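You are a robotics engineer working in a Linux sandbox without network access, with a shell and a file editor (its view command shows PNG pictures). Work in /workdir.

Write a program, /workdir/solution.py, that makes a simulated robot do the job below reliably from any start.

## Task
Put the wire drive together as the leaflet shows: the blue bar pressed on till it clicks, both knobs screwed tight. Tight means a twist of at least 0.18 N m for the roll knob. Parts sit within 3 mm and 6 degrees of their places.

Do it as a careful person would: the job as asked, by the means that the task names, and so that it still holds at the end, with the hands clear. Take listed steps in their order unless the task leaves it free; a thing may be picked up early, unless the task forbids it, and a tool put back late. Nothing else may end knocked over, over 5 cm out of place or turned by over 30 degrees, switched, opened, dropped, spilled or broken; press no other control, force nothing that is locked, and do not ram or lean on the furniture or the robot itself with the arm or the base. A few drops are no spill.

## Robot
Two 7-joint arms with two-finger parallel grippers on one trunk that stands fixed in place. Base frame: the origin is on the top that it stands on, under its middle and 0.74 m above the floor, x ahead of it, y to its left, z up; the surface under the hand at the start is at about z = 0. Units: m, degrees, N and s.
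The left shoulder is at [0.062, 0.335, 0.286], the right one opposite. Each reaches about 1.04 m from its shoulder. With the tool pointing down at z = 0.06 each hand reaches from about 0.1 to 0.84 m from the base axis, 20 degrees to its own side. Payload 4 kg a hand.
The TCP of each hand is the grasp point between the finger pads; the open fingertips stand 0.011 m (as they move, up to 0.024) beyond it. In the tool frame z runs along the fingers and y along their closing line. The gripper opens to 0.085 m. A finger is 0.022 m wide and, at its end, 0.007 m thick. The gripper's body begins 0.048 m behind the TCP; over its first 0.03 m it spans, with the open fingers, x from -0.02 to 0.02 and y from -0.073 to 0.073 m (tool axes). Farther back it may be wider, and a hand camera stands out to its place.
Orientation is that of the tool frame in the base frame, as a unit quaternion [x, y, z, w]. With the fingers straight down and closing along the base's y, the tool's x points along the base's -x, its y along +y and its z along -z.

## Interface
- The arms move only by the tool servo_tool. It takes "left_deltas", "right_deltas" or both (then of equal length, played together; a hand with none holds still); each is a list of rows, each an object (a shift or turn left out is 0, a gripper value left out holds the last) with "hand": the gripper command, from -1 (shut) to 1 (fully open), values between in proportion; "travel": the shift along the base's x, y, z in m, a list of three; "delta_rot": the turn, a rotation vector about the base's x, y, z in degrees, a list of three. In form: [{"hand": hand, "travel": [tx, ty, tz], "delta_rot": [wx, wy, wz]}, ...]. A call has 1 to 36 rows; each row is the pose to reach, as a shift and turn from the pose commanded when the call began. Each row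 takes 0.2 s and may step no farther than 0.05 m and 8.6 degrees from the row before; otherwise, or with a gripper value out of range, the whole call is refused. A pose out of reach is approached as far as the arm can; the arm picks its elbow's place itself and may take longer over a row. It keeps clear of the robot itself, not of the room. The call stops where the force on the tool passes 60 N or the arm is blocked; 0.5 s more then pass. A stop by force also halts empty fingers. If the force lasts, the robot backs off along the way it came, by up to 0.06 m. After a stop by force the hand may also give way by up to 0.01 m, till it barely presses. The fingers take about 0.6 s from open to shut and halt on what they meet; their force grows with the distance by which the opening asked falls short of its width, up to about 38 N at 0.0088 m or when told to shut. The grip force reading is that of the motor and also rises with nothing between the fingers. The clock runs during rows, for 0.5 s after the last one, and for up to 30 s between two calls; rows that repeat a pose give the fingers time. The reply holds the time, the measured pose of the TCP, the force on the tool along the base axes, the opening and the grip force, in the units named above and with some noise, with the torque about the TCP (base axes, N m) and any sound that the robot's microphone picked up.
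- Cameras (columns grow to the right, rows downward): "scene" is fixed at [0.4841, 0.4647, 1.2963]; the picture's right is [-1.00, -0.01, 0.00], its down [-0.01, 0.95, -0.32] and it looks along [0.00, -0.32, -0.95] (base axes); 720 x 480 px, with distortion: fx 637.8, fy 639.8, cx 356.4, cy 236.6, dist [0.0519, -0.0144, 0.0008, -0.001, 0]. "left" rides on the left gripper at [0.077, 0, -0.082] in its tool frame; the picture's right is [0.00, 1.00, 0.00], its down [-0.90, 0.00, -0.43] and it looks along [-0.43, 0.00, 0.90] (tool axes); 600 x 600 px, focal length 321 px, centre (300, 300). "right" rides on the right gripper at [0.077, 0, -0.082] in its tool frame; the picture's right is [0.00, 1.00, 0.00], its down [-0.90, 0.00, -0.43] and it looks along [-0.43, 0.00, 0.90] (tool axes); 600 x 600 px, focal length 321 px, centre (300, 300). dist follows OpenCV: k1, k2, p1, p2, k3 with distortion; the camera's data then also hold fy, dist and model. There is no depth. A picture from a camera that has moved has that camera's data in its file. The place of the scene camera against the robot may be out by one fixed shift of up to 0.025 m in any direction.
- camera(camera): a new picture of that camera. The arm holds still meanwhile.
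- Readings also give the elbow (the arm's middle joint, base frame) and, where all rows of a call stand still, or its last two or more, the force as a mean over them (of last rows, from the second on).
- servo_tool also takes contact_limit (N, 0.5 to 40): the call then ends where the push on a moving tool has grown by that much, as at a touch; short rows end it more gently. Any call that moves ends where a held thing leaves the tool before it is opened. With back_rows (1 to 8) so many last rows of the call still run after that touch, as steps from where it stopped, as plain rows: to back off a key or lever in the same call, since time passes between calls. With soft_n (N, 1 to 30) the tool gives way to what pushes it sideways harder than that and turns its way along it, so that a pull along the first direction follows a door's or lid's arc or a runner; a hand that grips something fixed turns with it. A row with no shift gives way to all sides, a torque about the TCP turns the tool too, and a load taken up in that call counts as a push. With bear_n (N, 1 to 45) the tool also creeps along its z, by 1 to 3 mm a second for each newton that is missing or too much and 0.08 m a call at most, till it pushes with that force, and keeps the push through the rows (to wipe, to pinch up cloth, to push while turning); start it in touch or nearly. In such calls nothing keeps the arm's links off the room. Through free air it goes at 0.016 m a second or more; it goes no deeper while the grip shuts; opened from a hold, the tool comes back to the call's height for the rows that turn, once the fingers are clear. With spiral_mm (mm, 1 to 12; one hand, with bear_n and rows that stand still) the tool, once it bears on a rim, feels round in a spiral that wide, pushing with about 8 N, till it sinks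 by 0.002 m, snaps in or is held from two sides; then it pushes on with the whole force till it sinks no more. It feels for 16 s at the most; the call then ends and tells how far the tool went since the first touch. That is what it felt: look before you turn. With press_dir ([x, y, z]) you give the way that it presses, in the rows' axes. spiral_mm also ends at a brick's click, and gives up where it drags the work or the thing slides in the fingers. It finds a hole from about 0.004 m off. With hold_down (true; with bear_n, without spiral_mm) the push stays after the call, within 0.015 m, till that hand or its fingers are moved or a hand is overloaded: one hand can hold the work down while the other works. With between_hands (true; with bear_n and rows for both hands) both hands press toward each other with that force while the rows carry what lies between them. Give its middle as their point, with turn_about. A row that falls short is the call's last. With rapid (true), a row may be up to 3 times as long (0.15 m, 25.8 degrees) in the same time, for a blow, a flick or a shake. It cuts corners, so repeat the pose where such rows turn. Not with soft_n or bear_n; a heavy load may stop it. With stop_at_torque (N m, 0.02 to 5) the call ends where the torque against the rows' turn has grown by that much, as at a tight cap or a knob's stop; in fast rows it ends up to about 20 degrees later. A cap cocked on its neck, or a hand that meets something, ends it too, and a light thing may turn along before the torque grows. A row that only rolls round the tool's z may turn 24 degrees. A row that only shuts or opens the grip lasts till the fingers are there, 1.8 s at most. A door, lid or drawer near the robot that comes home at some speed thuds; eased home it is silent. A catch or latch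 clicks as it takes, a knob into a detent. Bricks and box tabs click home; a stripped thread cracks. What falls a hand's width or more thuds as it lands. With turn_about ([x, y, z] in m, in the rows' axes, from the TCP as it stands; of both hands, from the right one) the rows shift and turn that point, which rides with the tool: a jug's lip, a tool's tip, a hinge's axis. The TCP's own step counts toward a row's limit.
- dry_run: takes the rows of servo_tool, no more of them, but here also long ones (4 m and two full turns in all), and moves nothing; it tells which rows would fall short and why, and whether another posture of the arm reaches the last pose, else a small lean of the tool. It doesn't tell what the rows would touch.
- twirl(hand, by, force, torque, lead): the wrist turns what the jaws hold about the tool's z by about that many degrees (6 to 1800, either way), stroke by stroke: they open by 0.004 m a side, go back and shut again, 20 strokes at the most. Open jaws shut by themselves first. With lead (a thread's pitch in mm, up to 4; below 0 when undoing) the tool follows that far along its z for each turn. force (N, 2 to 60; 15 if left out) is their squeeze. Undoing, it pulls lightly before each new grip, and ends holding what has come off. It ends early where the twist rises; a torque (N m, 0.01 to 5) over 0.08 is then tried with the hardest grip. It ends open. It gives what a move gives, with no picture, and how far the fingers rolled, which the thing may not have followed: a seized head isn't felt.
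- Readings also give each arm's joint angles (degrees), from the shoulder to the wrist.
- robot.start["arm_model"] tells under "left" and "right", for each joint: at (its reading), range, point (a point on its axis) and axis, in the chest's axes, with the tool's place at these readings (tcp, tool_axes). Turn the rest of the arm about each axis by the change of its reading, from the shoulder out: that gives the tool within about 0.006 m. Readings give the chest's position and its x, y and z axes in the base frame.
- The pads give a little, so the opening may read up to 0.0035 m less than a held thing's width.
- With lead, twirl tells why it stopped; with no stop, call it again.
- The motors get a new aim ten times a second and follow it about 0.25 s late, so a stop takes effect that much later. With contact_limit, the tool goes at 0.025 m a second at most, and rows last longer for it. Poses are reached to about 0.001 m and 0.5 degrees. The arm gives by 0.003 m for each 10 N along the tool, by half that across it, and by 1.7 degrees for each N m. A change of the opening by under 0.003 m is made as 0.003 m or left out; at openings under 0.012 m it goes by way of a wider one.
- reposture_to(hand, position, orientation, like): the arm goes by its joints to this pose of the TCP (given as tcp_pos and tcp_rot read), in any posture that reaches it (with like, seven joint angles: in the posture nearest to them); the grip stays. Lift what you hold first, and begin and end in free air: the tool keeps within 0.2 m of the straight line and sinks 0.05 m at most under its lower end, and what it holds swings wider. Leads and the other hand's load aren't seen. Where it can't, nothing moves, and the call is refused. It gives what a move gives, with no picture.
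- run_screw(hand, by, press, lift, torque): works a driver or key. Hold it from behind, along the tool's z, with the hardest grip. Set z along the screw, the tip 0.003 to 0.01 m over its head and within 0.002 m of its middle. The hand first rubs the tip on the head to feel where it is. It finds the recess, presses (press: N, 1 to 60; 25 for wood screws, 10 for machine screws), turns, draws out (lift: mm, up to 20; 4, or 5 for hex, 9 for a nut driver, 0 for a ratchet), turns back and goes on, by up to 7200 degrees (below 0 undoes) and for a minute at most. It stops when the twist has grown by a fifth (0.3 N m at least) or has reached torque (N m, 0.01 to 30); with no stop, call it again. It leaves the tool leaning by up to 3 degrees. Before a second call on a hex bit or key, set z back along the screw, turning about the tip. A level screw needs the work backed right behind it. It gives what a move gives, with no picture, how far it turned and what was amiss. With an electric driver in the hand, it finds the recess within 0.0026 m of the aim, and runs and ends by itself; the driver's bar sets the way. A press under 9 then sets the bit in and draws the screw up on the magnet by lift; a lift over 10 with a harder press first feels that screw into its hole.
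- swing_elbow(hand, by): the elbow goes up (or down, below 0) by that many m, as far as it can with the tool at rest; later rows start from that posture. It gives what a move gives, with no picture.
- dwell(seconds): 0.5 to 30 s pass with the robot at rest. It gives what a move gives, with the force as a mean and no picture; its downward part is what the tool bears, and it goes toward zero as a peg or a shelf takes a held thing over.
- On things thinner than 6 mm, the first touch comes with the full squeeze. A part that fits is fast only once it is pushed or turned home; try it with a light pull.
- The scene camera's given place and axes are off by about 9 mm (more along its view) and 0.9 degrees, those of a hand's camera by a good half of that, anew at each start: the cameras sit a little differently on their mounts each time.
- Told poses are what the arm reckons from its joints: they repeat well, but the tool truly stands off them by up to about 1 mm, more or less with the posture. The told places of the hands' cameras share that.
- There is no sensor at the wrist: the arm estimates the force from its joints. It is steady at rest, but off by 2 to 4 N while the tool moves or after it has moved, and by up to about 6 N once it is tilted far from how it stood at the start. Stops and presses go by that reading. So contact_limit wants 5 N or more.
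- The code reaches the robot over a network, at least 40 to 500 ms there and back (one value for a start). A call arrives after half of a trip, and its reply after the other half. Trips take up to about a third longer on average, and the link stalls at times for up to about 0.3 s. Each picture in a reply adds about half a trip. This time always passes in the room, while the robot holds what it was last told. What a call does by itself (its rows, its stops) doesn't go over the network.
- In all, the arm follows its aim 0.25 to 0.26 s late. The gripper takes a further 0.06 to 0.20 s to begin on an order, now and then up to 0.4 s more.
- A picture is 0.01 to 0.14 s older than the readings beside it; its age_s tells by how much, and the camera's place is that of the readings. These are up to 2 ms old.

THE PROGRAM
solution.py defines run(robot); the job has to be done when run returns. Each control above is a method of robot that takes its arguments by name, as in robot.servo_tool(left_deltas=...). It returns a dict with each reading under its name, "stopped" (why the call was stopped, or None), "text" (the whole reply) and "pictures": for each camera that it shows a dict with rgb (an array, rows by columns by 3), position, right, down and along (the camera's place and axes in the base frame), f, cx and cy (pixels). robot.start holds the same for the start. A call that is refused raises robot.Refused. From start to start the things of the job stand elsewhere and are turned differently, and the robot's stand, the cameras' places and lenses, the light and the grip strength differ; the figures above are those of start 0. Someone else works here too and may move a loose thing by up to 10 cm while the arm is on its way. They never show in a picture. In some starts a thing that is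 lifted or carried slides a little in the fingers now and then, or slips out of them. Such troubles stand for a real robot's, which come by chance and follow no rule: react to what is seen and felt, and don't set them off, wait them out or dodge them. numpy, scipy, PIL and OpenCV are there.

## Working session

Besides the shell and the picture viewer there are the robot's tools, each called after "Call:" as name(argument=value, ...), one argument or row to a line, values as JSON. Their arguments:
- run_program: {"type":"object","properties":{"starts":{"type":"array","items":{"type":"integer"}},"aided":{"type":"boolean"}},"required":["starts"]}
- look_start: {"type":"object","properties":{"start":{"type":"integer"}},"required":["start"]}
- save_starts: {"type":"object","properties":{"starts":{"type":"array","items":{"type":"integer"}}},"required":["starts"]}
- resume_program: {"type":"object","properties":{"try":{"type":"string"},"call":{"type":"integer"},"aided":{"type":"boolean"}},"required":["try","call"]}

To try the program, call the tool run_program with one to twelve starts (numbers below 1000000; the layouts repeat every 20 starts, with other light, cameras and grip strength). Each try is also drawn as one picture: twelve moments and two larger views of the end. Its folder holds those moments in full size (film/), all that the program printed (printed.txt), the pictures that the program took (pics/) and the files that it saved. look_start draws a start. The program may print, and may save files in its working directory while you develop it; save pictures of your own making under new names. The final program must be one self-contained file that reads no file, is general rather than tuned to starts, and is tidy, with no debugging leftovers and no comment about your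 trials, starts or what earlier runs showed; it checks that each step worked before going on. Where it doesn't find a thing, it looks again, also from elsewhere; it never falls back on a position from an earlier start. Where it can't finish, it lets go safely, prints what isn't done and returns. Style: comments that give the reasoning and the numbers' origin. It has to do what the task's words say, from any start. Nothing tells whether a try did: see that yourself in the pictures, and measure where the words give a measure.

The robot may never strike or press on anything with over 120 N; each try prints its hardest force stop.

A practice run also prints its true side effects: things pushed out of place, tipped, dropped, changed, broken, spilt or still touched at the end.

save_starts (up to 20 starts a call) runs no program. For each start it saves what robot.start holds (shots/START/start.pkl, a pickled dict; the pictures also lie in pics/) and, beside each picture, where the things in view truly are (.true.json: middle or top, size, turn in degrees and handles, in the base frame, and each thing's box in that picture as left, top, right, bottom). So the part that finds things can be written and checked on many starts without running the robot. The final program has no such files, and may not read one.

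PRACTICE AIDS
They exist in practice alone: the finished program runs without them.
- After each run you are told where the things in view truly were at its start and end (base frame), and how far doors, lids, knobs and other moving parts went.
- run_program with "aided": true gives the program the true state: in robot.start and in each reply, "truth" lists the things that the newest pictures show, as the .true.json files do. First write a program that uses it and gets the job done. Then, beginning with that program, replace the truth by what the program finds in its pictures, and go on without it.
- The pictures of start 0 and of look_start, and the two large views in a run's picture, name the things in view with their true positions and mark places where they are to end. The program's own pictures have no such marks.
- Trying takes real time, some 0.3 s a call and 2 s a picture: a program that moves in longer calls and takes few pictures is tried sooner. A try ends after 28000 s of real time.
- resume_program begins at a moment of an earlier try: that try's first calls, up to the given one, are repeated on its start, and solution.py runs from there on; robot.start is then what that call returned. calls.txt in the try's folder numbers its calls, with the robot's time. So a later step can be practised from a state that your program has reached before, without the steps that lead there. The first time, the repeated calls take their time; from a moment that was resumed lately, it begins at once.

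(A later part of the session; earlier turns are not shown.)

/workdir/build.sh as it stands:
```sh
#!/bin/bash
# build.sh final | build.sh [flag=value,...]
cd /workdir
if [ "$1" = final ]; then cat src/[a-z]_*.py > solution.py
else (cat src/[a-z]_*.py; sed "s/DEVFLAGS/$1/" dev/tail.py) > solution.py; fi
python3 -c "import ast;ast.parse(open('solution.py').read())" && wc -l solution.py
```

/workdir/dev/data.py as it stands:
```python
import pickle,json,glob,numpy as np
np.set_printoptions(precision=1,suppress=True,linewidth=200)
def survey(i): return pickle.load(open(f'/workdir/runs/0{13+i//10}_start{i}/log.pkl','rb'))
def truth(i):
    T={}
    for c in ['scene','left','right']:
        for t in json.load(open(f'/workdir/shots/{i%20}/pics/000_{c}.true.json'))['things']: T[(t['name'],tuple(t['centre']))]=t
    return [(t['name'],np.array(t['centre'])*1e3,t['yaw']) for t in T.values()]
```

```bash
cd /workdir && cat src/e_job.py
```

```text
# ---------------------------------------------------------------------------- the job

PITCH = 1.25   # of the studs' M8 thread
TIGHT = 0.18   # N m, as the task asks


class Job:
    def __init__(self, robot):
        self.arms = [Arm(robot, side) for side in ('left', 'right')]
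        self.arm, self.bench, self.planner, self.load = self.arms[0], None, None, None
        self.steps = [(kind, seat) for kind in KINDS for seat in kind.seats]

    def do(self):
        self.set_up()
        while self.steps:
            kind, seat = self.steps[0]
            self.install(kind, self.bench.housing @ seat)
            self.steps.pop(0)

    # -- getting to know the table

    def set_up(self):
        """Find the leaflet and the housing, choose the working hand, and calibrate its camera."""
        views, leaflet, length = self.survey()
        self.arm, spare = sorted(self.arms, key=lambda arm: apply(inv(leaflet), arm.shoulder)[1])
        # The spare hand swings out round its shoulder, which leaves its wrist's roll as it is.
        swing = turn(z=20 * spare.outward - spare.heading(spare.pose))
        spare.move(shift(*spare.shoulder) @ swing @ shift(*-spare.shoulder) @ spare.pose, step=45)
        for guess in find_housing(views, leaflet_solids(leaflet, length)):
            self.bench = Bench(guess, leaflet, length)
            self.planner = Planner(self.arm, self.bench)
            close_ups, sightings = self.circle_housing()
            if len(close_ups) < 3:
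                continue
            mount, housing, supports = calibrate(close_ups, sightings)
            if np.median(supports) > 0.7:
                self.arm.mount = mount
                views = [view for view in views if view.arm is self.arm] + close_ups
                self.bench.place(housing, trace_leaflet(views, leaflet), LEAFLET_LENGTH)
                for view in views:
                    self.bench.update(view)
                return
        raise Unfinished('the housing was not found')

    def survey(self):
        """Pictures from both hands, and the leaflet's pose and length."""
        views = []
        for arm in self.arms:
            # At this height the fingers pass 100 mm over the leaflet.
            arm.move(shift(*arm.pose[:2, 3], 390) @ DOWN, step=45)
            arm.grip(FULLY_OPEN)
        for stops in ([(580, 170), (440, 170), (300, 170)], [(360, 240), (500, 130), (230, 130)]):
            for arm in self.arms:
                for x, y in stops:
                    arm.move(shift(x, y * arm.outward, 390) @ DOWN, step=45)
                    views.append(arm.look())
            leaflet = find_leaflet(views)
            if leaflet:
                return views, *leaflet
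        raise Unfinished('the leaflet was not found, so the arm cannot keep clear of it')

    def circle_housing(self):
        """Pictures of the housing from two heights and all sides, with its pose in each."""
        views, sightings = [], []
        for distance in (220, 90, 90, 90, 90, 220):
            tools = self.planner.vantages(apply(self.bench.housing, 60 * UP), distance, (0,))
            # Errors of the camera's seat show between views from different sides.
            tools.sort(key=lambda tool: -round(min(
                [90] + [angle_between(tool[:3, 0], view.tool[:3, 0]) for view in views
                        if apart(tool, view.tool) < 20]) / 30))
            if any(self.travel(tool) for tool in tools[:3]):
                view = self.arm.look()
                sighting, borne_out = housing_in(view, self.bench.housing)
                if borne_out > 0.55:
                    views.append(view)
                    sightings.append(sighting)
        return views, sightings

    # -- moving about

    def travel(self, goal):
        """Go to a pose by a clear route; tells whether there was one."""
        for route in itertools.islice(self.planner.routes(goal, self.load), 6):
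            if self.arm.can_follow(route):
                if not self.arm.follow(route, 30 if self.load else 45):
                    self.check_load()
                    raise Setback('the arm was stopped on its way')
                return True
        return False

    def go(self, goal):
        if not self.travel(goal):
            raise Setback('there is no clear way')

    def rise(self, distance):
        self.arm.move(shift(z=distance) @ self.arm.pose, step=15)

    def look_at(self, point, distance):
        """The loose parts in a new picture of a place; none if it cannot be looked at."""
        if any(self.travel(tool) for tool in self.planner.vantages(point, distance)[:3]):
            return self.bench.update(self.arm.look())
        return []

    # -- taking a part

    def find(self, kind):
        """The loose part of that kind nearest to the housing; searches the table if none is known."""
        places = [np.array([x, y, 0.0]) for x in range(100, 1000, 200) for y in range(-400, 500, 200)]
        while True:
            known = [part for part in self.bench.loose if part.kind is kind]
            if known:
                return min(known, key=lambda part: apart(part.pose, self.bench.housing))
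            if not places:
                raise Unfinished(f'no {kind.name} was found')
            places.sort(key=lambda place: norm(place - self.arm.pose[:3, 3])
                        + norm(place - self.bench.housing[:3, 3]))
            self.look_at(places.pop(0), 200)

    def confirm(self, part, seen):
        """The part as a close picture has just shown it; someone may have moved it."""
        if part in self.bench.loose:
            self.bench.loose.remove(part)
        same = [new for new in seen if new.kind is part.kind]
        if not same:
            raise Setback(f'the {part.kind.name} is not where it was')
        return min(same, key=lambda new: apart(new.pose, part.pose))

    def approach(self, part, holds):
        """Bring the open hand over a part, and plan the grasp anew on what it sees from there."""
        grasp = self.planner.grasp(part, holds)
        if grasp is None:
            part = self.confirm(part, self.look_at(part.pose[:3, 3], 120))
            grasp = self.planner.grasp(part, holds)
        for _ in range(4):
            if grasp is None:
                break
            self.arm.grip(grasp.width + PICK_GAP)
            if self.travel(grasp.tool @ shift(z=-STAND_OFF)):
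                part = self.confirm(part, self.bench.update(self.arm.look()))
            else:
                self.planner.failed.append(grasp.tool)
            width, grasp = grasp.width, self.planner.grasp(part, holds)
            if grasp and grasp.width == width:
                left = inv(self.arm.pose) @ grasp.tool @ shift(z=-STAND_OFF)
                if norm(left[:3, 3]) < 15 and norm(turn_of(left)) < 25:
                    return part, grasp
        raise Setback(f'no way to take the {part.kind.name} was found')

    def take(self, part, grasp):
        """Close the fingers on a part, measure how it sits in them, and lift it off the table."""
        kind = part.kind
        arrived = self.arm.move(grasp.tool @ shift(z=-55), grasp.tool, step=5, contact_limit=10)
        if arrived:
            self.arm.grip(0)
        if not arrived or not self.grips(grasp.width):
            self.arm.grip(grasp.width + PICK_GAP)
            self.planner.failed.append(grasp.tool)
            raise Setback(f'the fingers missed the {kind.name}')
        # The pads centre the part and may turn it, but it still stands on the table.
        view = self.arm.look()
        centred = view.tool @ shift(y=-(inv(view.tool) @ part.pose)[1, 3]) @ inv(view.tool) @ part.pose
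        pose, borne_out = fit_pose([view], kind, centred, (2, 2, 0.5, 0, 0, 4))
        self.load = Load(kind, inv(view.tool) @ pose, self.arm.opening, borne_out)
        self.bench.loose.remove(part)

    def grips(self, width):
        """The pads give, so the opening may read up to 3.5 mm less than the part is wide."""
        return -4 < self.arm.opening - width < 2

    def check_load(self):
        if self.load and (not self.grips(self.load.width) or 'left the' in str(self.arm.reply['stopped'])):
            name, self.load = self.load.kind.name, None
            raise Setback(f'the {name} slipped out')

    def measure_load(self):
        """Check that the part is still in the fingers, and find how far it has slid there."""
        self.check_load()
        kind, view = self.load.kind, self.arm.look()
        others = [solid for part in self.bench.fitted for solid in part.solids()]
        expected = view.tool @ self.load.pose
        pose, borne_out = fit_pose([view], kind, expected, (1, 0.5, 0.3, 0.5, 1, 1), others, view.tool)
        if borne_out < 0.85 * self.load.support:
            # Between flat pads a part can only slide along them and turn about their closing line.
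            pivot = view.tool @ shift(*self.load.pose[:3, 3])
            slid = best_pose([view], kind, [pivot @ shift(x, 0, z) @ turn(y=pitch) @ inv(pivot) @ expected
                                            for pitch in range(-16, 17, 4) for x in range(-6, 7)
                                            for z in range(-8, 9)], others)
            pose, borne_out = max((pose, borne_out + 0.05),
                                  fit_pose([view], kind, slid, (2, 0.5, 2, 0.5, 4, 1), others, view.tool),
                                  key=lambda fit: fit[1])
        if borne_out < 0.5 * self.load.support:
            raise Setback(f'the {kind.name} sits awry in the fingers')
        self.load = self.load._replace(pose=inv(view.tool) @ pose)

    def let_go(self, gap):
        self.arm.grip(self.load.width + gap)
        self.load = None

    def set_down(self, holds=None):
        """Put the load on a free spot of the table."""
        tool = self.planner.resting_place(self.load, holds)
        if tool is None:
            raise Setback(f'there is no place for the {self.load.kind.name}')
        self.go(shift(z=45) @ tool)
        self.check_load()
        self.arm.move(shift(z=-1) @ tool, step=3, contact_limit=6)
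        self.let_go(PICK_GAP)
        self.arm.move(self.arm.pose @ shift(z=-STAND_OFF), step=15)
        self.bench.update(self.arm.look())

    # -- putting a part in its place

    def home(self, seat, near):
        """The tool's pose that has the load on its seat, by the least turn from a given pose."""
        period, twist = self.load.kind.period, yaw_of(inv(seat) @ near @ self.load.pose)
        return seat @ turn(z=period * round(twist / period) if period else twist) @ inv(self.load.pose)

    def insert(self, seat, home):
        """Carry the load over its seat and lower it; if it catches, feel for the way in."""
        kind = self.load.kind
        # It hovers so high that it clears the pins even if it has slid down in the fingers.
        hover = shift(z=PIN_TOP + 12 - (seat[2, 3] - kind.height / 2))
        self.go(hover @ self.home(seat, home))
        for attempt in range(3):
            self.measure_load()
            home = self.home(seat, home)
            if lean_of(home) > 12 or clearance(home, self.load.width, RELEASE_GAP, self.bench.obstacles()) < 0.3:
                raise Setback(f'the {kind.name} has slid too far in the fingers')
            self.arm.move(shift(z=-3) @ hover @ home, shift(z=kind.entry + 3) @ home, step=3, contact_limit=8)
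            self.arm.move(shift(z=kind.drop) @ home, step=2, contact_limit=8)
            if attempt and self.arm.pose[2, 3] > home[2, 3] + kind.drop + 2:
                self.arm.bear(8, spiral_mm=3)
            self.check_load()
            if self.arm.pose[2, 3] < home[2, 3] + kind.drop + 2:
                return
            self.arm.move(hover @ home, step=8)
        raise Setback(f'the {kind.name} does not go into its place')

    def bring(self, kind, seat):
        """Fetch a part, by way of a better spot if need be, and leave it on its seat."""
        holds = self.planner.holds(kind, seat)
        for _ in range(4):
            part, grasp = self.approach(self.find(kind), holds)
            self.take(part, grasp)
            if grasp.home is None:
                self.set_down(holds)
                continue
            self.insert(seat, grasp.home)
            if kind is KNOB:
                # One turn catches the thread; the fingers end open.
                self.load = None
                self.arm.twirl(by=360, force=15, torque=0.25, lead=PITCH)
            else:
                self.let_go(RELEASE_GAP)
            self.rise(50)
            return
        raise Setback(f'the {kind.name} could not be stood within reach')

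    def upright_tool(self, point):
        """The tool pointing down at a point, in its present yaw."""
        return pose_of(np.r_[point, 0, 0, self.arm.stance()[5]])

    def height_over(self, kind, seat):
        """How far over its seat a picture shows the part; None if it is not there or sits awry."""
        above = self.upright_tool(seat[:3, 3] + 65 * UP)
        if apart(above, self.arm.pose) > 35 or lean_of(self.arm.pose) > 12:
            tools = [above] + self.planner.vantages(seat[:3, 3], 65, (0,))[:3]
            if not any(self.travel(tool) for tool in filter(self.arm.reaches, tools)):
                raise Setback(f'the place of the {kind.name} cannot be looked at')
        view = self.arm.look()
        others = [solid for part in self.bench.fitted for solid in part.solids()]
        others += placed(HOUSING.solids, self.bench.housing, -0.5)
        pose = best_pose([view], kind, [shift(z=z) @ seat for z in np.arange(-1, kind.entry + 3, 0.5)], others)
        pose, borne_out = fit_pose([view], kind, pose, (0.3, 0.3, 2, 1, 1, 2), others)
        off = inv(seat) @ pose
        if borne_out < 0.5 or norm(off[:2, 3]) > 2 or angle_between(off[:3, 2], UP) > 5:
            return None
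        return off[2, 3]

    def press(self, kind, seat, height, forces):
        """Press a part's top with the fingertips, ever harder till something is heard."""
        opening = 14 if kind in (DRIVE, PRESSURE) else 0  # astride the stud or pin
        self.arm.grip(opening)
        tool = self.upright_tool(seat[:3, 3] + (kind.height / 2 + fingertip(opening)) * UP)
        self.go(shift(z=height + 12) @ tool)
        self.arm.move(tool, step=2, contact_limit=6)
        heard = len(self.arm.sounds)
        for force in forces:
            if len(self.arm.sounds) == heard:
                self.arm.bear(force)
        self.arm.move(shift(z=40) @ tool, step=15)
        return len(self.arm.sounds) > heard

    def screw(self, seat, height):
        """Run the knob down its stud; once the twist rises, tighten it. Tells whether it is tight."""
        width = KNOB.grips()[0][1]
        self.arm.grip(width + PICK_GAP)
        # The fingertips circle over the bar, so they end no lower than when the knob is home.
        tool = self.upright_tool(seat[:3, 3] + (height + KNOB.tips + fingertip(width)) * UP)
        self.go(shift(z=25) @ tool)
        if not self.arm.move(tool, step=4, contact_limit=8):
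            raise Setback('the fingers met something beside the knob')
        self.arm.twirl(by=float(np.clip(360 * (height / PITCH + 1), 360, 1800)), force=15, torque=0.25, lead=PITCH)
        tight = 'twist' in str(self.arm.reply['stopped']) and self.tighten(seat, width)
        self.rise(50)
        return tight

    def tighten(self, seat, width):
        """Turn the knob on with the hardest grip till the pads slip on it; tells whether it is tight.

        They slip at about 0.3 N m, which does the thread no harm. One reading of the torque is
        good to 0.1 N m only, so several are averaged.
        """
        point = seat[:3, 3] + (KNOB.tips + 0.5 + fingertip(width)) * UP
        now = self.arm.stance()
        start = np.r_[point, 0, 0, self.arm.heading(self.arm.pose) + 180 + 35]
        self.arm.follow([now, np.r_[point + 3 * UP, start[3:]], start], 3)
        idle, twists = self.arm.twist, []
        self.arm.grip(0)
        for _ in range(12):
            self.arm.move(self.arm.pose @ turn(z=6), stop_at_torque=0.7)
            twists.append(self.arm.twist - idle)
        self.arm.grip(width + PICK_GAP)
        return np.mean(twists[4:]) > TIGHT

    def install(self, kind, seat):
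        """Bring one part to its seat and fasten it, going on each time from what a picture shows."""
        height, fast = None, kind not in (BAR, KNOB)
        for _ in range(12):
            try:
                if height is None:
                    self.bring(kind, seat)
                elif kind is KNOB:
                    fast = self.screw(seat, max(height, 0))
                elif kind is BAR:
                    fast = self.press(kind, seat, height, (30, 38, 45)) or fast
                else:
                    self.press(kind, seat, height, (10,))
                height = self.height_over(kind, seat)
            except Setback:
                height = self.recover(kind, seat)
            if fast and height is not None and height < 1.5:
                self.bench.fitted.append(Part(kind, seat))
                return
        raise Unfinished(f'the {kind.name} could not be fitted')

    def recover(self, kind, seat):
        """Get clear, put down what is held, and see where things are; returns the part's height over its seat."""
        try:
            where = self.arm.pose[:3, 3] * [1, 1, 0]
            if self.arm.pose[2, 3] < 130:
                self.rise(50)
            if self.load:
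                self.set_down()
            elif norm(where[:2] - seat[:2, 3]) < 40:
                return self.height_over(kind, seat)
            else:
                self.look_at(where, 150)
        except Setback:
            pass
        return None


def run(robot):
    job = Job(robot)
    try:
        job.do()
    except (Unfinished, Setback) as reason:
        print('Not done:', reason)
```

```bash
cd /workdir && cat src/b_vision.py; ls runs; ls runs/* | head -40; cat dev/lib.py
```

```text
# ---------------------------------------------------------------------------- pictures

class View:
    """A picture of a hand camera, with the pose and opening of that hand."""

    def __init__(self, picture, arm):
        self.rgb = picture['rgb'].astype(np.float32)
        self.focal = picture['f']
        self.centre = np.array([picture['cx'], picture['cy']]) - 0.5  # pixels count from their middles
        axes = np.array([picture['right'], picture['down'], picture['along']]).T
        self.told = shift(*np.array(picture['position']) * 1000)
        self.told[:3, :3] = Rotation.from_matrix(axes).as_matrix()
        self.arm, self.tool, self.opening = arm, arm.pose, arm.opening

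    @property
    def pose(self):
        return self.told @ self.arm.mount

    @property
    def eye(self):
        return self.pose[:3, 3]

    def hand(self, margin):
        return placed(finger_solids(self.opening) + PALM[:3], self.tool, margin)

    def pixels(self, points):
        """Project points that are given in the camera's frame."""
        return points[..., :2] / np.maximum(points[..., 2:], 1) * self.focal + self.centre

    def project(self, points):
        return self.pixels(apply(inv(self.pose), points))

    def rays(self, pixels):
        flat = (pixels - self.centre) / self.focal
        return unit(np.c_[flat, np.ones(len(flat))] @ self.pose[:3, :3].T)

    def on_level(self, pixels, z):
        """Where the pixels' rays come down to height z; very far off if they never do."""
        rays = self.rays(pixels)
        return self.eye + rays * ((z - self.eye[2]) / np.minimum(rays[:, 2], -1e-3))[:, None]

    def detail_at(self, point):
        return self.focal / norm(point - self.eye)

    def inside(self, pixels, border=0):
        return ((pixels > border) & (pixels < np.array(self.rgb.shape[1::-1]) - 1 - border)).all(-1)

    def sample(self, pixels, image=None):
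        """The picture's values at a two-dimensional array of pixels."""
        return cv2.remap(self.rgb if image is None else image, pixels.astype(np.float32), None,
                         cv2.INTER_LINEAR, borderMode=cv2.BORDER_REPLICATE)

    def silhouette(self, solids):
        mask = np.zeros(self.rgb.shape[:2], np.uint8)
        for solid in solids:
            corners = np.round(self.project(solid.corners()) * 16).astype(np.int32)
            cv2.fillConvexPoly(mask, cv2.convexHull(corners), 1, shift=4)
        return mask

    def expected_edges(self, shape, in_camera, others):
        """The shape's edge points that nothing hides, with their pixels and normals there."""
        points, along = shape.edges(inv(in_camera)[:3, 3])
        pixels = self.pixels(apply(in_camera, points))
        tangents = unit(self.pixels(apply(in_camera, points + 0.1 * along)) - pixels)
        shown = self.inside(pixels, 8)
        shown &= ~hidden_by(others + self.hand(1.0), apply(self.pose @ in_camera, points), self.eye)
        return points[shown], pixels[shown], (tangents[:, ::-1] * [-1, 1])[shown]

    def find_edges(self, pixels, normals, reach):
        """Offset and strength of the best step in colour within `reach` pixels along each normal."""
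        offsets = np.arange(-reach - 2, reach + 2.01, 0.25)
        lines = pixels[:, None] + offsets[:, None] * normals[:, None]
        beside = (normals[:, ::-1] * [-1, 1])[:, None]
        profiles = sum(self.sample(lines + side * beside) for side in (-1, 0, 1)) / 3
        profiles = cv2.GaussianBlur(profiles, (9, 1), 2.0)
        steps = norm(profiles[:, 10:-6] - profiles[:, 6:-10], axis=2)
        offsets = offsets[8:-8]
        before, here, after = steps[:, :-2], steps[:, 1:-1], steps[:, 2:]
        peaks = np.where((here >= before) & (here > after), here, 0)
        rows = np.arange(len(pixels))
        best = (peaks * np.exp(-(offsets[1:-1] / reach) ** 2)).argmax(1)
        bend = np.minimum((before - 2 * here + after)[rows, best], -1e-6)
        between = np.clip(0.5 * (before - after)[rows, best] / bend, -0.5, 0.5)
        return offsets[1:-1][best] + 0.25 * between, peaks[rows, best]


# ---------------------------------------------------------------------------- fitting shapes

FAINT_EDGE, CLEAR_EDGE = 4.0, 14.0  # grey levels per pixel; the grain stays under the first
Match = namedtuple('Match', 'view points pixels normals weights')


def match_edges(view, shape, in_camera, others, reach):
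    points, pixels, normals = view.expected_edges(shape, in_camera, others)
    if len(points) < 8:
        return Match(view, points, pixels, normals, np.zeros(len(points)))
    offsets, strengths = view.find_edges(pixels, normals, reach)
    weights = np.clip((strengths - FAINT_EDGE) / (CLEAR_EDGE - FAINT_EDGE), 0, 1)
    return Match(view, points, pixels + offsets[:, None] * normals, normals, weights)


def misses(match, in_camera):
    """By how many pixels the shape's edges miss those in the picture."""
    pixels = match.view.pixels(apply(in_camera, match.points))
    return ((pixels - match.pixels) * match.normals).sum(1)


def support(match, in_camera):
    """The share of the expected edge points that the picture bears out."""
    good = (np.abs(misses(match, in_camera)) < 1.0) & (match.weights > 0)
    return good.sum() / max(len(good), 20)


def adjust(matches, in_camera, spread, start=None):
    """The values for which in_camera(values, view) explains the matches best.

    `spread` tells how far each value may be expected to be from zero. Neighbouring edge
    points err together, so each counts as good to a pixel only; stray ones fade out.
    """
    def residuals(values):
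        miss = np.concatenate([misses(m, in_camera(values, m.view)) * m.weights for m in matches])
        return np.r_[np.sign(miss) * 0.6 * np.sqrt(np.log1p((miss / 0.6) ** 2)), values / spread]

    start = np.zeros(len(spread)) if start is None else start
    return least_squares(residuals, start, x_scale=np.minimum(spread, 1.0), max_nfev=20).x


def fit_pose(views, shape, pose, spread, others=(), axes=None, start=None):
    """Refine a pose by small shifts and turns along `axes`; returns it with its support."""
    axes = np.eye(4) if axes is None else axes
    pivot = shift(*pose[:3, 3]) @ shift(*-axes[:3, 3]) @ axes
    spread = np.maximum(spread, 1e-3)

    def in_camera(values, view):
        return inv(view.pose) @ pivot @ nudge(values) @ inv(pivot) @ pose

    values = np.zeros(6) if start is None else start
    for reach in (3.5, 2.5, 1.75):
        matches = [match_edges(view, shape, in_camera(values, view), list(others), reach)
                   for view in views]
        values = adjust(matches, in_camera, spread, values)
    borne_out = np.mean([support(match, in_camera(values, match.view)) for match in matches])
    return views[0].pose @ in_camera(values, views[0]), borne_out


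def edge_scores(view, shape, poses, others):
    """For each of many nearby poses, how many of its edge points lie on steps in the picture."""
    middle = poses[len(poses) // 2]
    points, _, normals = view.expected_edges(shape, inv(view.pose) @ middle, others)
    if not len(points):
        return np.zeros(len(poses))
    in_camera = inv(view.pose) @ np.array(poses)
    pixels = view.pixels(np.einsum('nij,pj->npi', in_camera[:, :3, :3], points) + in_camera[:, None, :3, 3])
    soft = cv2.GaussianBlur(view.rgb, (0, 0), 1.0)
    steps = norm(view.sample(pixels + normals, soft) - view.sample(pixels - normals, soft), axis=2)
    return np.tanh(steps / (2 * CLEAR_EDGE)).sum(1)


def best_pose(views, shape, poses, others=()):
    """The one of many nearby poses whose edges lie best on those in the pictures."""
    return poses[np.argmax(sum(edge_scores(view, shape, poses, list(others)) for view in views))]


# ---------------------------------------------------------------------------- finding things

def find_leaflet(views):
    """The leaflet's pose and a length that surely covers it, or None.

    Its print is the only rich pattern over the table, so features matched between pictures
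    of one camera lie mostly on one leaning plane.
    """
    sift, features, points = cv2.SIFT_create(contrastThreshold=0.02), [], [np.zeros((0, 3))]
    for view in views:
        spots, looks = sift.detectAndCompute(view.rgb.mean(2).astype(np.uint8), None)
        if len(spots) > 10:
            features.append((view, view.rays(np.array([spot.pt for spot in spots])), looks))
    for (one, rays_one, looks_one), (two, rays_two, looks_two) in itertools.combinations(features, 2):
        if one.arm is not two.arm:
            continue
        pairs = np.array([(a.queryIdx, a.trainIdx)
                          for a, b in cv2.BFMatcher().knnMatch(looks_one, looks_two, k=2)
                          if a.distance < 0.8 * b.distance], int).reshape(-1, 2)
        first, second, baseline = rays_one[pairs[:, 0]], rays_two[pairs[:, 1]], two.eye - one.eye
        across = np.cross(first, second)
        depth = (np.cross(baseline, second) * across).sum(1) / ((across ** 2).sum(1) + 1e-9)
        meet = (np.abs(unit(across) @ baseline) < 4) & (norm(across, axis=1) > 0.1)
        points.append((one.eye + depth[:, None] * first)[meet & (depth > 100) & (depth < 900)])
    points = np.vstack(points)
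    points = points[(points[:, 2] > 20) & (points[:, 2] < 275)]
    if len(points) < 30:
        return None
    planes = []
    for yaw in range(360):
        local = apply(turn(z=-yaw), points)
        foot = local[:, 1] - local[:, 2] * np.tan(np.radians(LEAFLET_LEAN))
        near = np.abs(foot - foot[:, None]) < 7
        on_plane = near[near.sum(1).argmax()]
        planes.append((on_plane.sum(), yaw, np.median(foot[on_plane]), local[on_plane, 0]))
    count, yaw, foot, along = max(planes, key=lambda plane: plane[0])
    first, last = np.percentile(along, [3, 97])  # stray matches lie on the plane too
    if count < 30 or not 0.6 < (last - first) / LEAFLET_LENGTH < 1.05:
        return None
    # The print's features lie about 10 mm left of the board's middle.
    return turn(z=yaw) @ shift((first + last) / 2 + 10, foot), 2 * LEAFLET_LENGTH - (last - first)


def trace_leaflet(views, rough):
    """The leaflet's pose from the board's edges, starting up to 40 mm off along it."""
    poses = [rough @ shift(x, y) @ turn(z=yaw) for yaw in (-1, -0.5, 0, 0.5, 1)
             for x in range(-40, 41, 2) for y in range(-12, 13, 2)]
    return best_pose(views, BOARD, poses)


def find_housing(views, leaflet):
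    """Likely poses of the housing, best first: a light plate with four dark collars and a dark motor."""
    cell = 3.0
    xs, ys = np.meshgrid(np.arange(0, 900, cell), np.arange(-550, 550, cell))
    level = np.stack([xs, ys, np.full_like(xs, 60)], -1)
    maps = []
    for view in views:
        pixels = view.project(level)
        blocked = hidden_by(leaflet + view.hand(0), level.reshape(-1, 3), view.eye)
        # Glints on the steel are clipped so that they do not outweigh the dark marks.
        grey = np.minimum(view.sample(pixels, cv2.GaussianBlur(view.rgb.mean(2), (0, 0), 0.8)), 150)
        maps.append((grey, view.inside(pixels) & ~blocked.reshape(xs.shape)))
    ticks = np.arange(-36, 37) * cell
    patch = np.stack([*np.meshgrid(ticks, ticks), np.zeros((len(ticks),) * 2)], -1).reshape(-1, 3)
    yaws, scores = range(0, 360, 10), []
    for yaw in yaws:
        local = apply(turn(z=-yaw), patch)
        motor = block(20, 38, -1, 1, -25, -81).distance(local) < 0
        collars = np.min([collar.distance(local + 60 * UP) for collar in COLLARS], axis=0) < -0.5
        used = motor | (block(120, 82, -1, 1, 0, 1).distance(local) < 0)
        light = ~(motor | collars)
        pattern = unit((light - light[used].mean()) * used).reshape(len(ticks), -1)
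        window, total = used.reshape(pattern.shape).astype(np.float32), 0
        for grey, seen in maps:
            sums = cv2.filter2D(grey, -1, window)
            scatter = cv2.filter2D(grey * grey, -1, window) - sums * sums / used.sum()
            likeness = cv2.filter2D(grey, -1, pattern) / np.sqrt(np.abs(scatter) + 100 * used.sum())
            # Uncalibrated cameras disagree by up to 10 mm.
            total = total + cv2.blur(cv2.dilate(np.maximum(likeness * seen, 0) ** 4, None), (5, 5))
        scores.append(total)
    scores, poses = np.array(scores), []
    for _ in range(3):
        index, row, column = np.unravel_index(scores.argmax(), scores.shape)
        poses.append(shift(xs[row, column], ys[row, column]) @ turn(z=yaws[index]))
        scores[:, np.hypot(xs - xs[row, column], ys - ys[row, column]) < 60] = 0
    return poses


def housing_in(view, guess):
    """The housing's pose as one close picture shows it, starting up to 20 mm and 8 degrees off."""
    steps = np.arange(-20, 21, 2.0)
    pose = best_pose([view], HOUSING, [shift(x, y) @ guess @ turn(z=yaw) for yaw in range(-8, 9, 2)
                                     for x in steps for y in steps])
    return fit_pose([view], HOUSING, pose, (5, 5, 8, 0, 0, 3))


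def calibrate(views, sightings):
    """The camera's true seat on the hand and the housing's pose, from several sightings.

    The housing stands on the table, at z = 0. The camera's told place is off by some
    millimetres and half a degree.
    """
    def in_camera(values, view):
        return inv(view.told @ nudge(values)) @ shift(*values[6:8]) @ rough @ turn(z=values[8])

    rough = shift(*sightings[0][:2, 3]) @ turn(z=yaw_of(sightings[0]))
    spread, values = np.array([8, 8, 8, 1, 1, 1, 20, 20, 5.0]), None
    seen = [inv(view.pose) @ pose for view, pose in zip(views, sightings)]
    for reach in (2.0, 2.5, 1.75):
        matches = [match_edges(view, HOUSING, pose, [], reach) for view, pose in zip(views, seen)]
        values = adjust(matches, in_camera, spread, values)
        seen = [in_camera(values, view) for view in views]
    supports = [support(match, pose) for match, pose in zip(matches, seen)]
    return nudge(values), shift(*values[6:8]) @ rough @ turn(z=values[8]), supports


class Tints:
    """A picture's colours against the table's, which takes out the light's cast and shadows.

    In logarithms of colour ratios the grey and black parts are 0.2 bluer than the beige
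    table, brass is 0.5 or more less blue, and the red and blue parts stand out further still.
    """

    def __init__(self, view, fixtures):
        rows, columns = view.rgb.shape[:2]
        coarse = np.stack(np.meshgrid(np.arange(0.5, columns, 2), np.arange(0.5, rows, 2)), -1)
        ground = view.on_level(coarse.reshape(-1, 2), 0)
        free = (norm(ground, axis=1) < 1100) & ~hidden_by(fixtures + view.hand(2.5), ground, view.eye)
        self.free = np.kron(free.reshape(coarse.shape[:2]), np.ones((2, 2))) > 0
        red, green, blue = np.log(cv2.GaussianBlur(view.rgb, (0, 0), 0.7) + 8).transpose(2, 0, 1)
        channels = [(red + green + blue) / 3, red - green, blue - (red + green) / 2]
        # Floor and walls are bluer than the table, so its tint is found in the yellower pixels.
        usual = np.percentile(channels[2][self.free], 25) if self.free.any() else 0
        plain = (self.free & (np.abs(channels[2] - usual) < 0.09)).astype(np.float32)
        weight = cv2.blur(plain, (121, 121)) + 1e-3
        self.light, self.red, self.blue = (
            channel - (cv2.blur(channel * plain, (121, 121))
                       + 1e-3 * (channel * plain).sum() / max(plain.sum(), 1)) / weight
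            for channel in channels)
        self.table = self.free & (np.abs(self.blue) < 0.09) & (np.abs(self.red) < 0.15) & (self.light > -1)

    def of(self, kind):
        """The pixels that may belong to such a part."""
        grey = (self.blue > 0.09) & (self.blue < 0.5) & (self.red < 0.3)
        brass = (self.blue < -0.25) & (self.red < 0.45)
        glint = (self.light > 0.2) & ~self.table
        return self.free & {GUIDE: self.red > 0.45, BAR: self.blue > 0.55, DRIVE: brass | glint,
                            KNOB: (grey & (self.light < -0.3)) | (self.light < -1),
                            PRESSURE: grey | glint}[kind]


def best_silhouette(view, kind, rest, centre, votes):
    """Of the poses near a pixel that rest in one way, the one whose silhouette gathers most votes."""
    middle = view.on_level(centre[None], rest[2, 3])[0]
    half = int(view.detail_at(middle) * (2.2 * norm(kind.corners, axis=1).max() + 4))
    corner = np.maximum(np.round(centre).astype(int) - half, 0)
    window = np.s_[corner[1]:int(centre[1]) + half, corner[0]:int(centre[0]) + half]
    period = 1 if kind.is_round and abs(rest[2, 2]) > 0.9 else 360 if kind is KNOB else 180
    best = (0, None)
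    for yaw in range(0, period, 4 if kind is BAR else 10):
        pose = shift(*middle[:2]) @ turn(z=yaw) @ rest
        stamp = view.silhouette(placed(kind.solids, pose))[window]
        left, top, width, height = cv2.boundingRect(stamp)
        if width:
            stamp = stamp[top:top + height, left:left + width].astype(np.float32)
            _, gain, _, at = cv2.minMaxLoc(cv2.matchTemplate(votes[window], stamp, cv2.TM_CCORR))
            if gain > best[0]:
                moved = view.on_level((centre + at - (left, top))[None], rest[2, 3])[0]
                best = (gain, shift(*(moved - middle)) @ pose)
    return best


def resting_pose(view, kind, centre, votes, others):
    """How a part lies on the table: upright, unless a close picture clearly shows otherwise."""
    rests = kind.rests if view.detail_at(view.on_level(centre[None], 0)[0]) > 1.0 else kind.rests[:1]
    options = [best_silhouette(view, kind, rest, centre, votes) for rest in rests]
    most, fits = max(gain for gain, _ in options), [(-np.inf, None)]
    for gain, pose in options:
        if gain > 0.8 * most:
            upright = pose[2, 2] > 0.95
            if kind is DRIVE and upright:
                pose = best_pose([view], kind, [pose @ turn(z=yaw) for yaw in range(0, 90, 3)], others)
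            pose, borne_out = fit_pose([view], kind, pose, (2, 2, 0, 0, 0, 6), others)
            fits.append((borne_out + gain / most + 0.15 * upright, pose))
    return max(fits, key=lambda fit: fit[0])[1]


def spot_parts(view, tints, fixtures):
    """The loose parts that a picture shows on the table."""
    parts, taken = [], np.zeros(tints.free.shape, bool)
    for kind in (GUIDE, BAR, DRIVE, KNOB, PRESSURE):
        mask = cv2.morphologyEx((tints.of(kind) & ~taken).astype(np.uint8), cv2.MORPH_OPEN, np.ones((2, 2)))
        for contour in cv2.findContours(mask, cv2.RETR_EXTERNAL, cv2.CHAIN_APPROX_NONE)[0]:
            blob = cv2.drawContours(np.zeros_like(mask), [contour], 0, 1, cv2.FILLED) > 0
            for _ in range(2):  # two of a kind may touch
                others = fixtures + [solid for part in parts for solid in part.solids()]
                part = part_in_blob(view, tints, kind, blob & ~taken, taken, others)
                if part is None:
                    break
                taken |= view.silhouette(part.solids(1.5)) > 0
                parts.append(part)
    return parts


def part_in_blob(view, tints, kind, blob, taken, others):
    """The part whose silhouette fills a blob and has table round it, or None."""
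    if blob.sum() < 25:
        return None
    centre = np.argwhere(blob).mean(0)[::-1]
    detail = view.detail_at(view.on_level(centre[None], kind.height / 2)[0])
    footprint = np.prod(np.ptp(kind.corners, axis=0)[:2]) * detail ** 2
    if detail < 0.4 or not 0.25 * footprint < blob.sum() < 6 * footprint:
        return None
    against = tints.table & ~blob & ~taken
    pose = resting_pose(view, kind, centre, blob.astype(np.float32) - against, others)
    if pose is None:
        return None
    part = Part(kind, pose, detail)
    body = view.silhouette(part.solids()) > 0
    ring = (view.silhouette(part.solids(9)) > view.silhouette(part.solids(3))) & tints.free & ~taken
    filled, empty = (body & blob).sum(), (body & against).sum()
    if filled < 0.4 * body.sum() or empty > 0.35 * filled or (ring & against).sum() <= 0.6 * ring.sum():
        return None
    if kind is DRIVE and np.mean(tints.blue[body & blob] < -0.2) < 0.1:
        return None  # all glint and no brass
    if kind in (KNOB, PRESSURE):
        darker = np.median(tints.light[body & blob]) - np.median(tints.light[ring & against])
        if (darker < -0.42) != (kind is KNOB):
            return None
    return part
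002_start4
003_start0
004_start0
005_start0
006_start0
007_start0
008_start0
009_start0
010_start0
011_start0
012_start0
013_start0
013_start1
013_start2
013_start3
013_start4
013_start5
013_start6
013_start7
013_start8
013_start9
014_start10
014_start11
014_start12
014_start13
014_start14
014_start15
014_start16
014_start17
014_start18
014_start19
015_start0
016_start0
016_start12
runs/002_start4:
pics

runs/003_start0:
calls.txt
film
film.png
pics
printed.txt
solution.py

runs/004_start0:
calls.txt
film
film.png
log.pkl
pics
printed.txt
solution.py

runs/005_start0:
calls.txt
film
film.png
log.pkl
pics
printed.txt
solution.py

runs/006_start0:
calls.txt
film
film.png
log.pkl
pics
printed.txt
solution.py

runs/007_start0:
calls.txt
import sys,glob,pickle,time; sys.path.insert(0,'/workdir/dev')
exec(compile(''.join(open(f).read() for f in sorted(glob.glob('/workdir/src/[a-z]_*.py'))),'/workdir/built.py','exec'))
from data import *; from mont import mont
class FakeArm:
    def __init__(s): s.mount=np.eye(4)
def views_of(L,arms=None,hand='left'):
    arms=arms if arms is not None else {}; V=[]
    for c in L:
        h=c.get('hand',hand); a=arms.setdefault(h,FakeArm()); st=c['state']; a.side=h
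        a.pose=shift(*np.array(st[h+'_tcp_pos'])*1e3); a.pose[:3,:3]=Rotation.from_quat(st[h+'_tcp_rot']).as_matrix(); a.opening=st[h+'_grip_width']*1e3
        v=View(c,a); v.tag=c.get('tag'); V.append(v)
    return V
def overlay(v,things,sc=2,crop=None,others=()):
    im=cv2.resize(v.rgb[:,:,::-1].astype(np.uint8),None,fx=sc,fy=sc,interpolation=cv2.INTER_CUBIC)
    for shape,pose,*col in things:
        _,px,_=v.expected_edges(shape,inv(v.pose)@pose,list(others))
        for u in (px+.5)*sc-.5: cv2.circle(im,tuple((u*16).astype(int).tolist()),int(6*sc),col[0] if col else (0,255,0),-1,cv2.LINE_AA,4)
    if crop is not None:
        u=v.project(crop[0][None])[0]*sc; im=cv2.getRectSubPix(im,(crop[1],crop[1]),tuple(map(float,u)))
    return im
```

```bash
cd /workdir && ls runs/016_start12 && grep -n "twirl" runs/016_start12/calls.txt; n=$(grep -n "twirl" runs/016_start12/calls.txt | head -1 | cut -d: -f1); sed -n "$((n-6)),$((n+40))p" runs/016_start12/calls.txt | cut -c1-220; cat runs/016_start12/printed.txt | tail -20
```

```text
calls.txt
film
film.png
pics
printed.txt
solution.py
251:251 454.3 s twirl
258:258 524.1 s twirl
245 412.7 s camera
246 413.4 s dry_run
247 418.5 s servo_tool
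248 418.7 s camera
249 420.8 s servo_tool
250 422.3 s servo_tool
251 454.3 s twirl
252 456.4 s servo_tool
253 456.7 s camera
254 457.9 s servo_tool
255 458.1 s dry_run
256 459.6 s servo_tool
257 462.1 s servo_tool
258 524.1 s twirl
259 526.2 s servo_tool
260 526.4 s camera
261 527.6 s servo_tool
262 527.9 s dry_run
263 528.1 s dry_run
264 528.4 s dry_run
265 528.6 s dry_run
266 528.8 s dry_run
267 529.0 s dry_run
268 529.3 s camera
269 529.6 s dry_run
270 529.9 s dry_run
271 530.1 s dry_run
272 530.3 s dry_run
273 530.6 s dry_run
274 530.8 s dry_run
275 531.0 s camera
276 531.4 s dry_run
277 531.6 s dry_run
278 531.9 s dry_run
279 532.1 s dry_run
280 532.3 s dry_run
281 532.5 s dry_run
282 532.8 s camera
283 533.1 s dry_run
284 533.4 s dry_run
285 533.6 s dry_run
286 533.8 s dry_run
287 534.1 s dry_run
288 534.3 s dry_run
289 534.5 s camera
290 534.9 s dry_run
291 535.1 s dry_run
Not done: the roll knob could not be fitted
331 calls, 717 s; ['the drive roll is not where it was', 'the pressure roll does not go into its place', 'the pressure roll slipped out', 'there is no clear way', 'Unfinished the roll knob could not be fitted']
```

```bash
cd /workdir && ./build.sh
```

```text
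1586 solution.py
```

Call:
run_program(
  starts=[12,0],
)

```text
start 12: the program ran to its end; ended at 207 s after 139 calls; force stops 0; side effects: none; picture: runs/017_start12/film.png
truly, at the start (base frame, m): drive roll middle [0.667, -0.066, 0.006], turned -155.0 degrees; pressure roll middle [0.738, -0.049, 0.006], turned -52.0 degrees; drive roll middle [0.32, 0.085, 0.006], turned 102.0 degrees; pressure roll middle [0.448, 0.096, 0.006], turned 26.0 degrees; wire guide middle [0.692, 0.032, 0.013], turned 40.0 degrees; roll knob middle [0.738, -0.216, 0.016], turned 150.0 degrees; roll knob middle [0.369, -0.039, 0.016], turned -54.0 degrees; keeper bar middle [0.226, 0.121, 0.008], turned -89.0 degrees; leaflet middle [0.465, -0.267, 0.133], turned 176.0 degrees
truly, at the end (base frame, m): drive roll middle [0.564, 0.019, 0.067], turned 90.0 degrees; pressure roll middle [0.738, -0.049, 0.006], turned -52.0 degrees; drive roll middle [0.32, 0.085, 0.006], turned 102.0 degrees; pressure roll middle [0.448, 0.096, 0.006], turned 26.0 degrees; wire guide middle [0.53, 0.0, 0.071], turned 0.0 degrees; roll knob middle [0.738, -0.216, 0.016], turned 150.0 degrees; roll knob middle [0.369, -0.039, 0.016], turned -54.0 degrees; keeper bar middle [0.226, 0.121, 0.008], turned -89.0 degrees; leaflet middle [0.465, -0.267, 0.133], turned 176.0 degrees
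Not done: no drive roll was found
139 calls, 255 s; ['the drive roll is not where it was', 'Unfinished no drive roll was found']

start 0: the program ran to its end; ended at 529 s after 279 calls; force stops 0; side effects: none; picture: runs/017_start0/film.png
truly, at the start (base frame, m): drive roll middle [0.586, -0.111, 0.006], turned 59.0 degrees; pressure roll middle [0.393, 0.044, 0.006], turned -6.0 degrees; drive roll middle [0.267, 0.137, 0.006], turned 83.0 degrees; pressure roll middle [0.36, 0.1, 0.006], turned -108.0 degrees; wire guide middle [0.643, -0.129, 0.013], turned -128.0 degrees; roll knob middle [0.705, -0.105, 0.016], turned -89.0 degrees; roll knob middle [0.291, 0.031, 0.016], turned -168.0 degrees; keeper bar middle [0.38, -0.04, 0.008], turned 81.0 degrees; leaflet middle [0.592, -0.31, 0.133], turned 173.0 degrees
truly, at the end (base frame, m): drive roll middle [0.498, 0.07, 0.006], turned 98.0 degrees; pressure roll middle [0.393, 0.044, 0.006], turned -6.0 degrees; drive roll middle [0.564, 0.019, 0.067], turned 0.0 degrees; pressure roll middle [0.36, 0.1, 0.006], turned -108.0 degrees; wire guide middle [0.53, 0.0, 0.071], turned 179.0 degrees; roll knob middle [0.705, -0.105, 0.016], turned -89.0 degrees; roll knob middle [0.291, 0.031, 0.016], turned -168.0 degrees; keeper bar middle [0.38, -0.04, 0.008], turned 81.0 degrees; leaflet middle [0.592, -0.31, 0.133], turned 173.0 degrees
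Not done: the drive roll could not be fitted
279 calls, 626 s; ['the drive roll does not go into its place', 'the drive roll slipped out', 'the drive roll is not where it was', 'Unfinished the drive roll could not be fitted']
```

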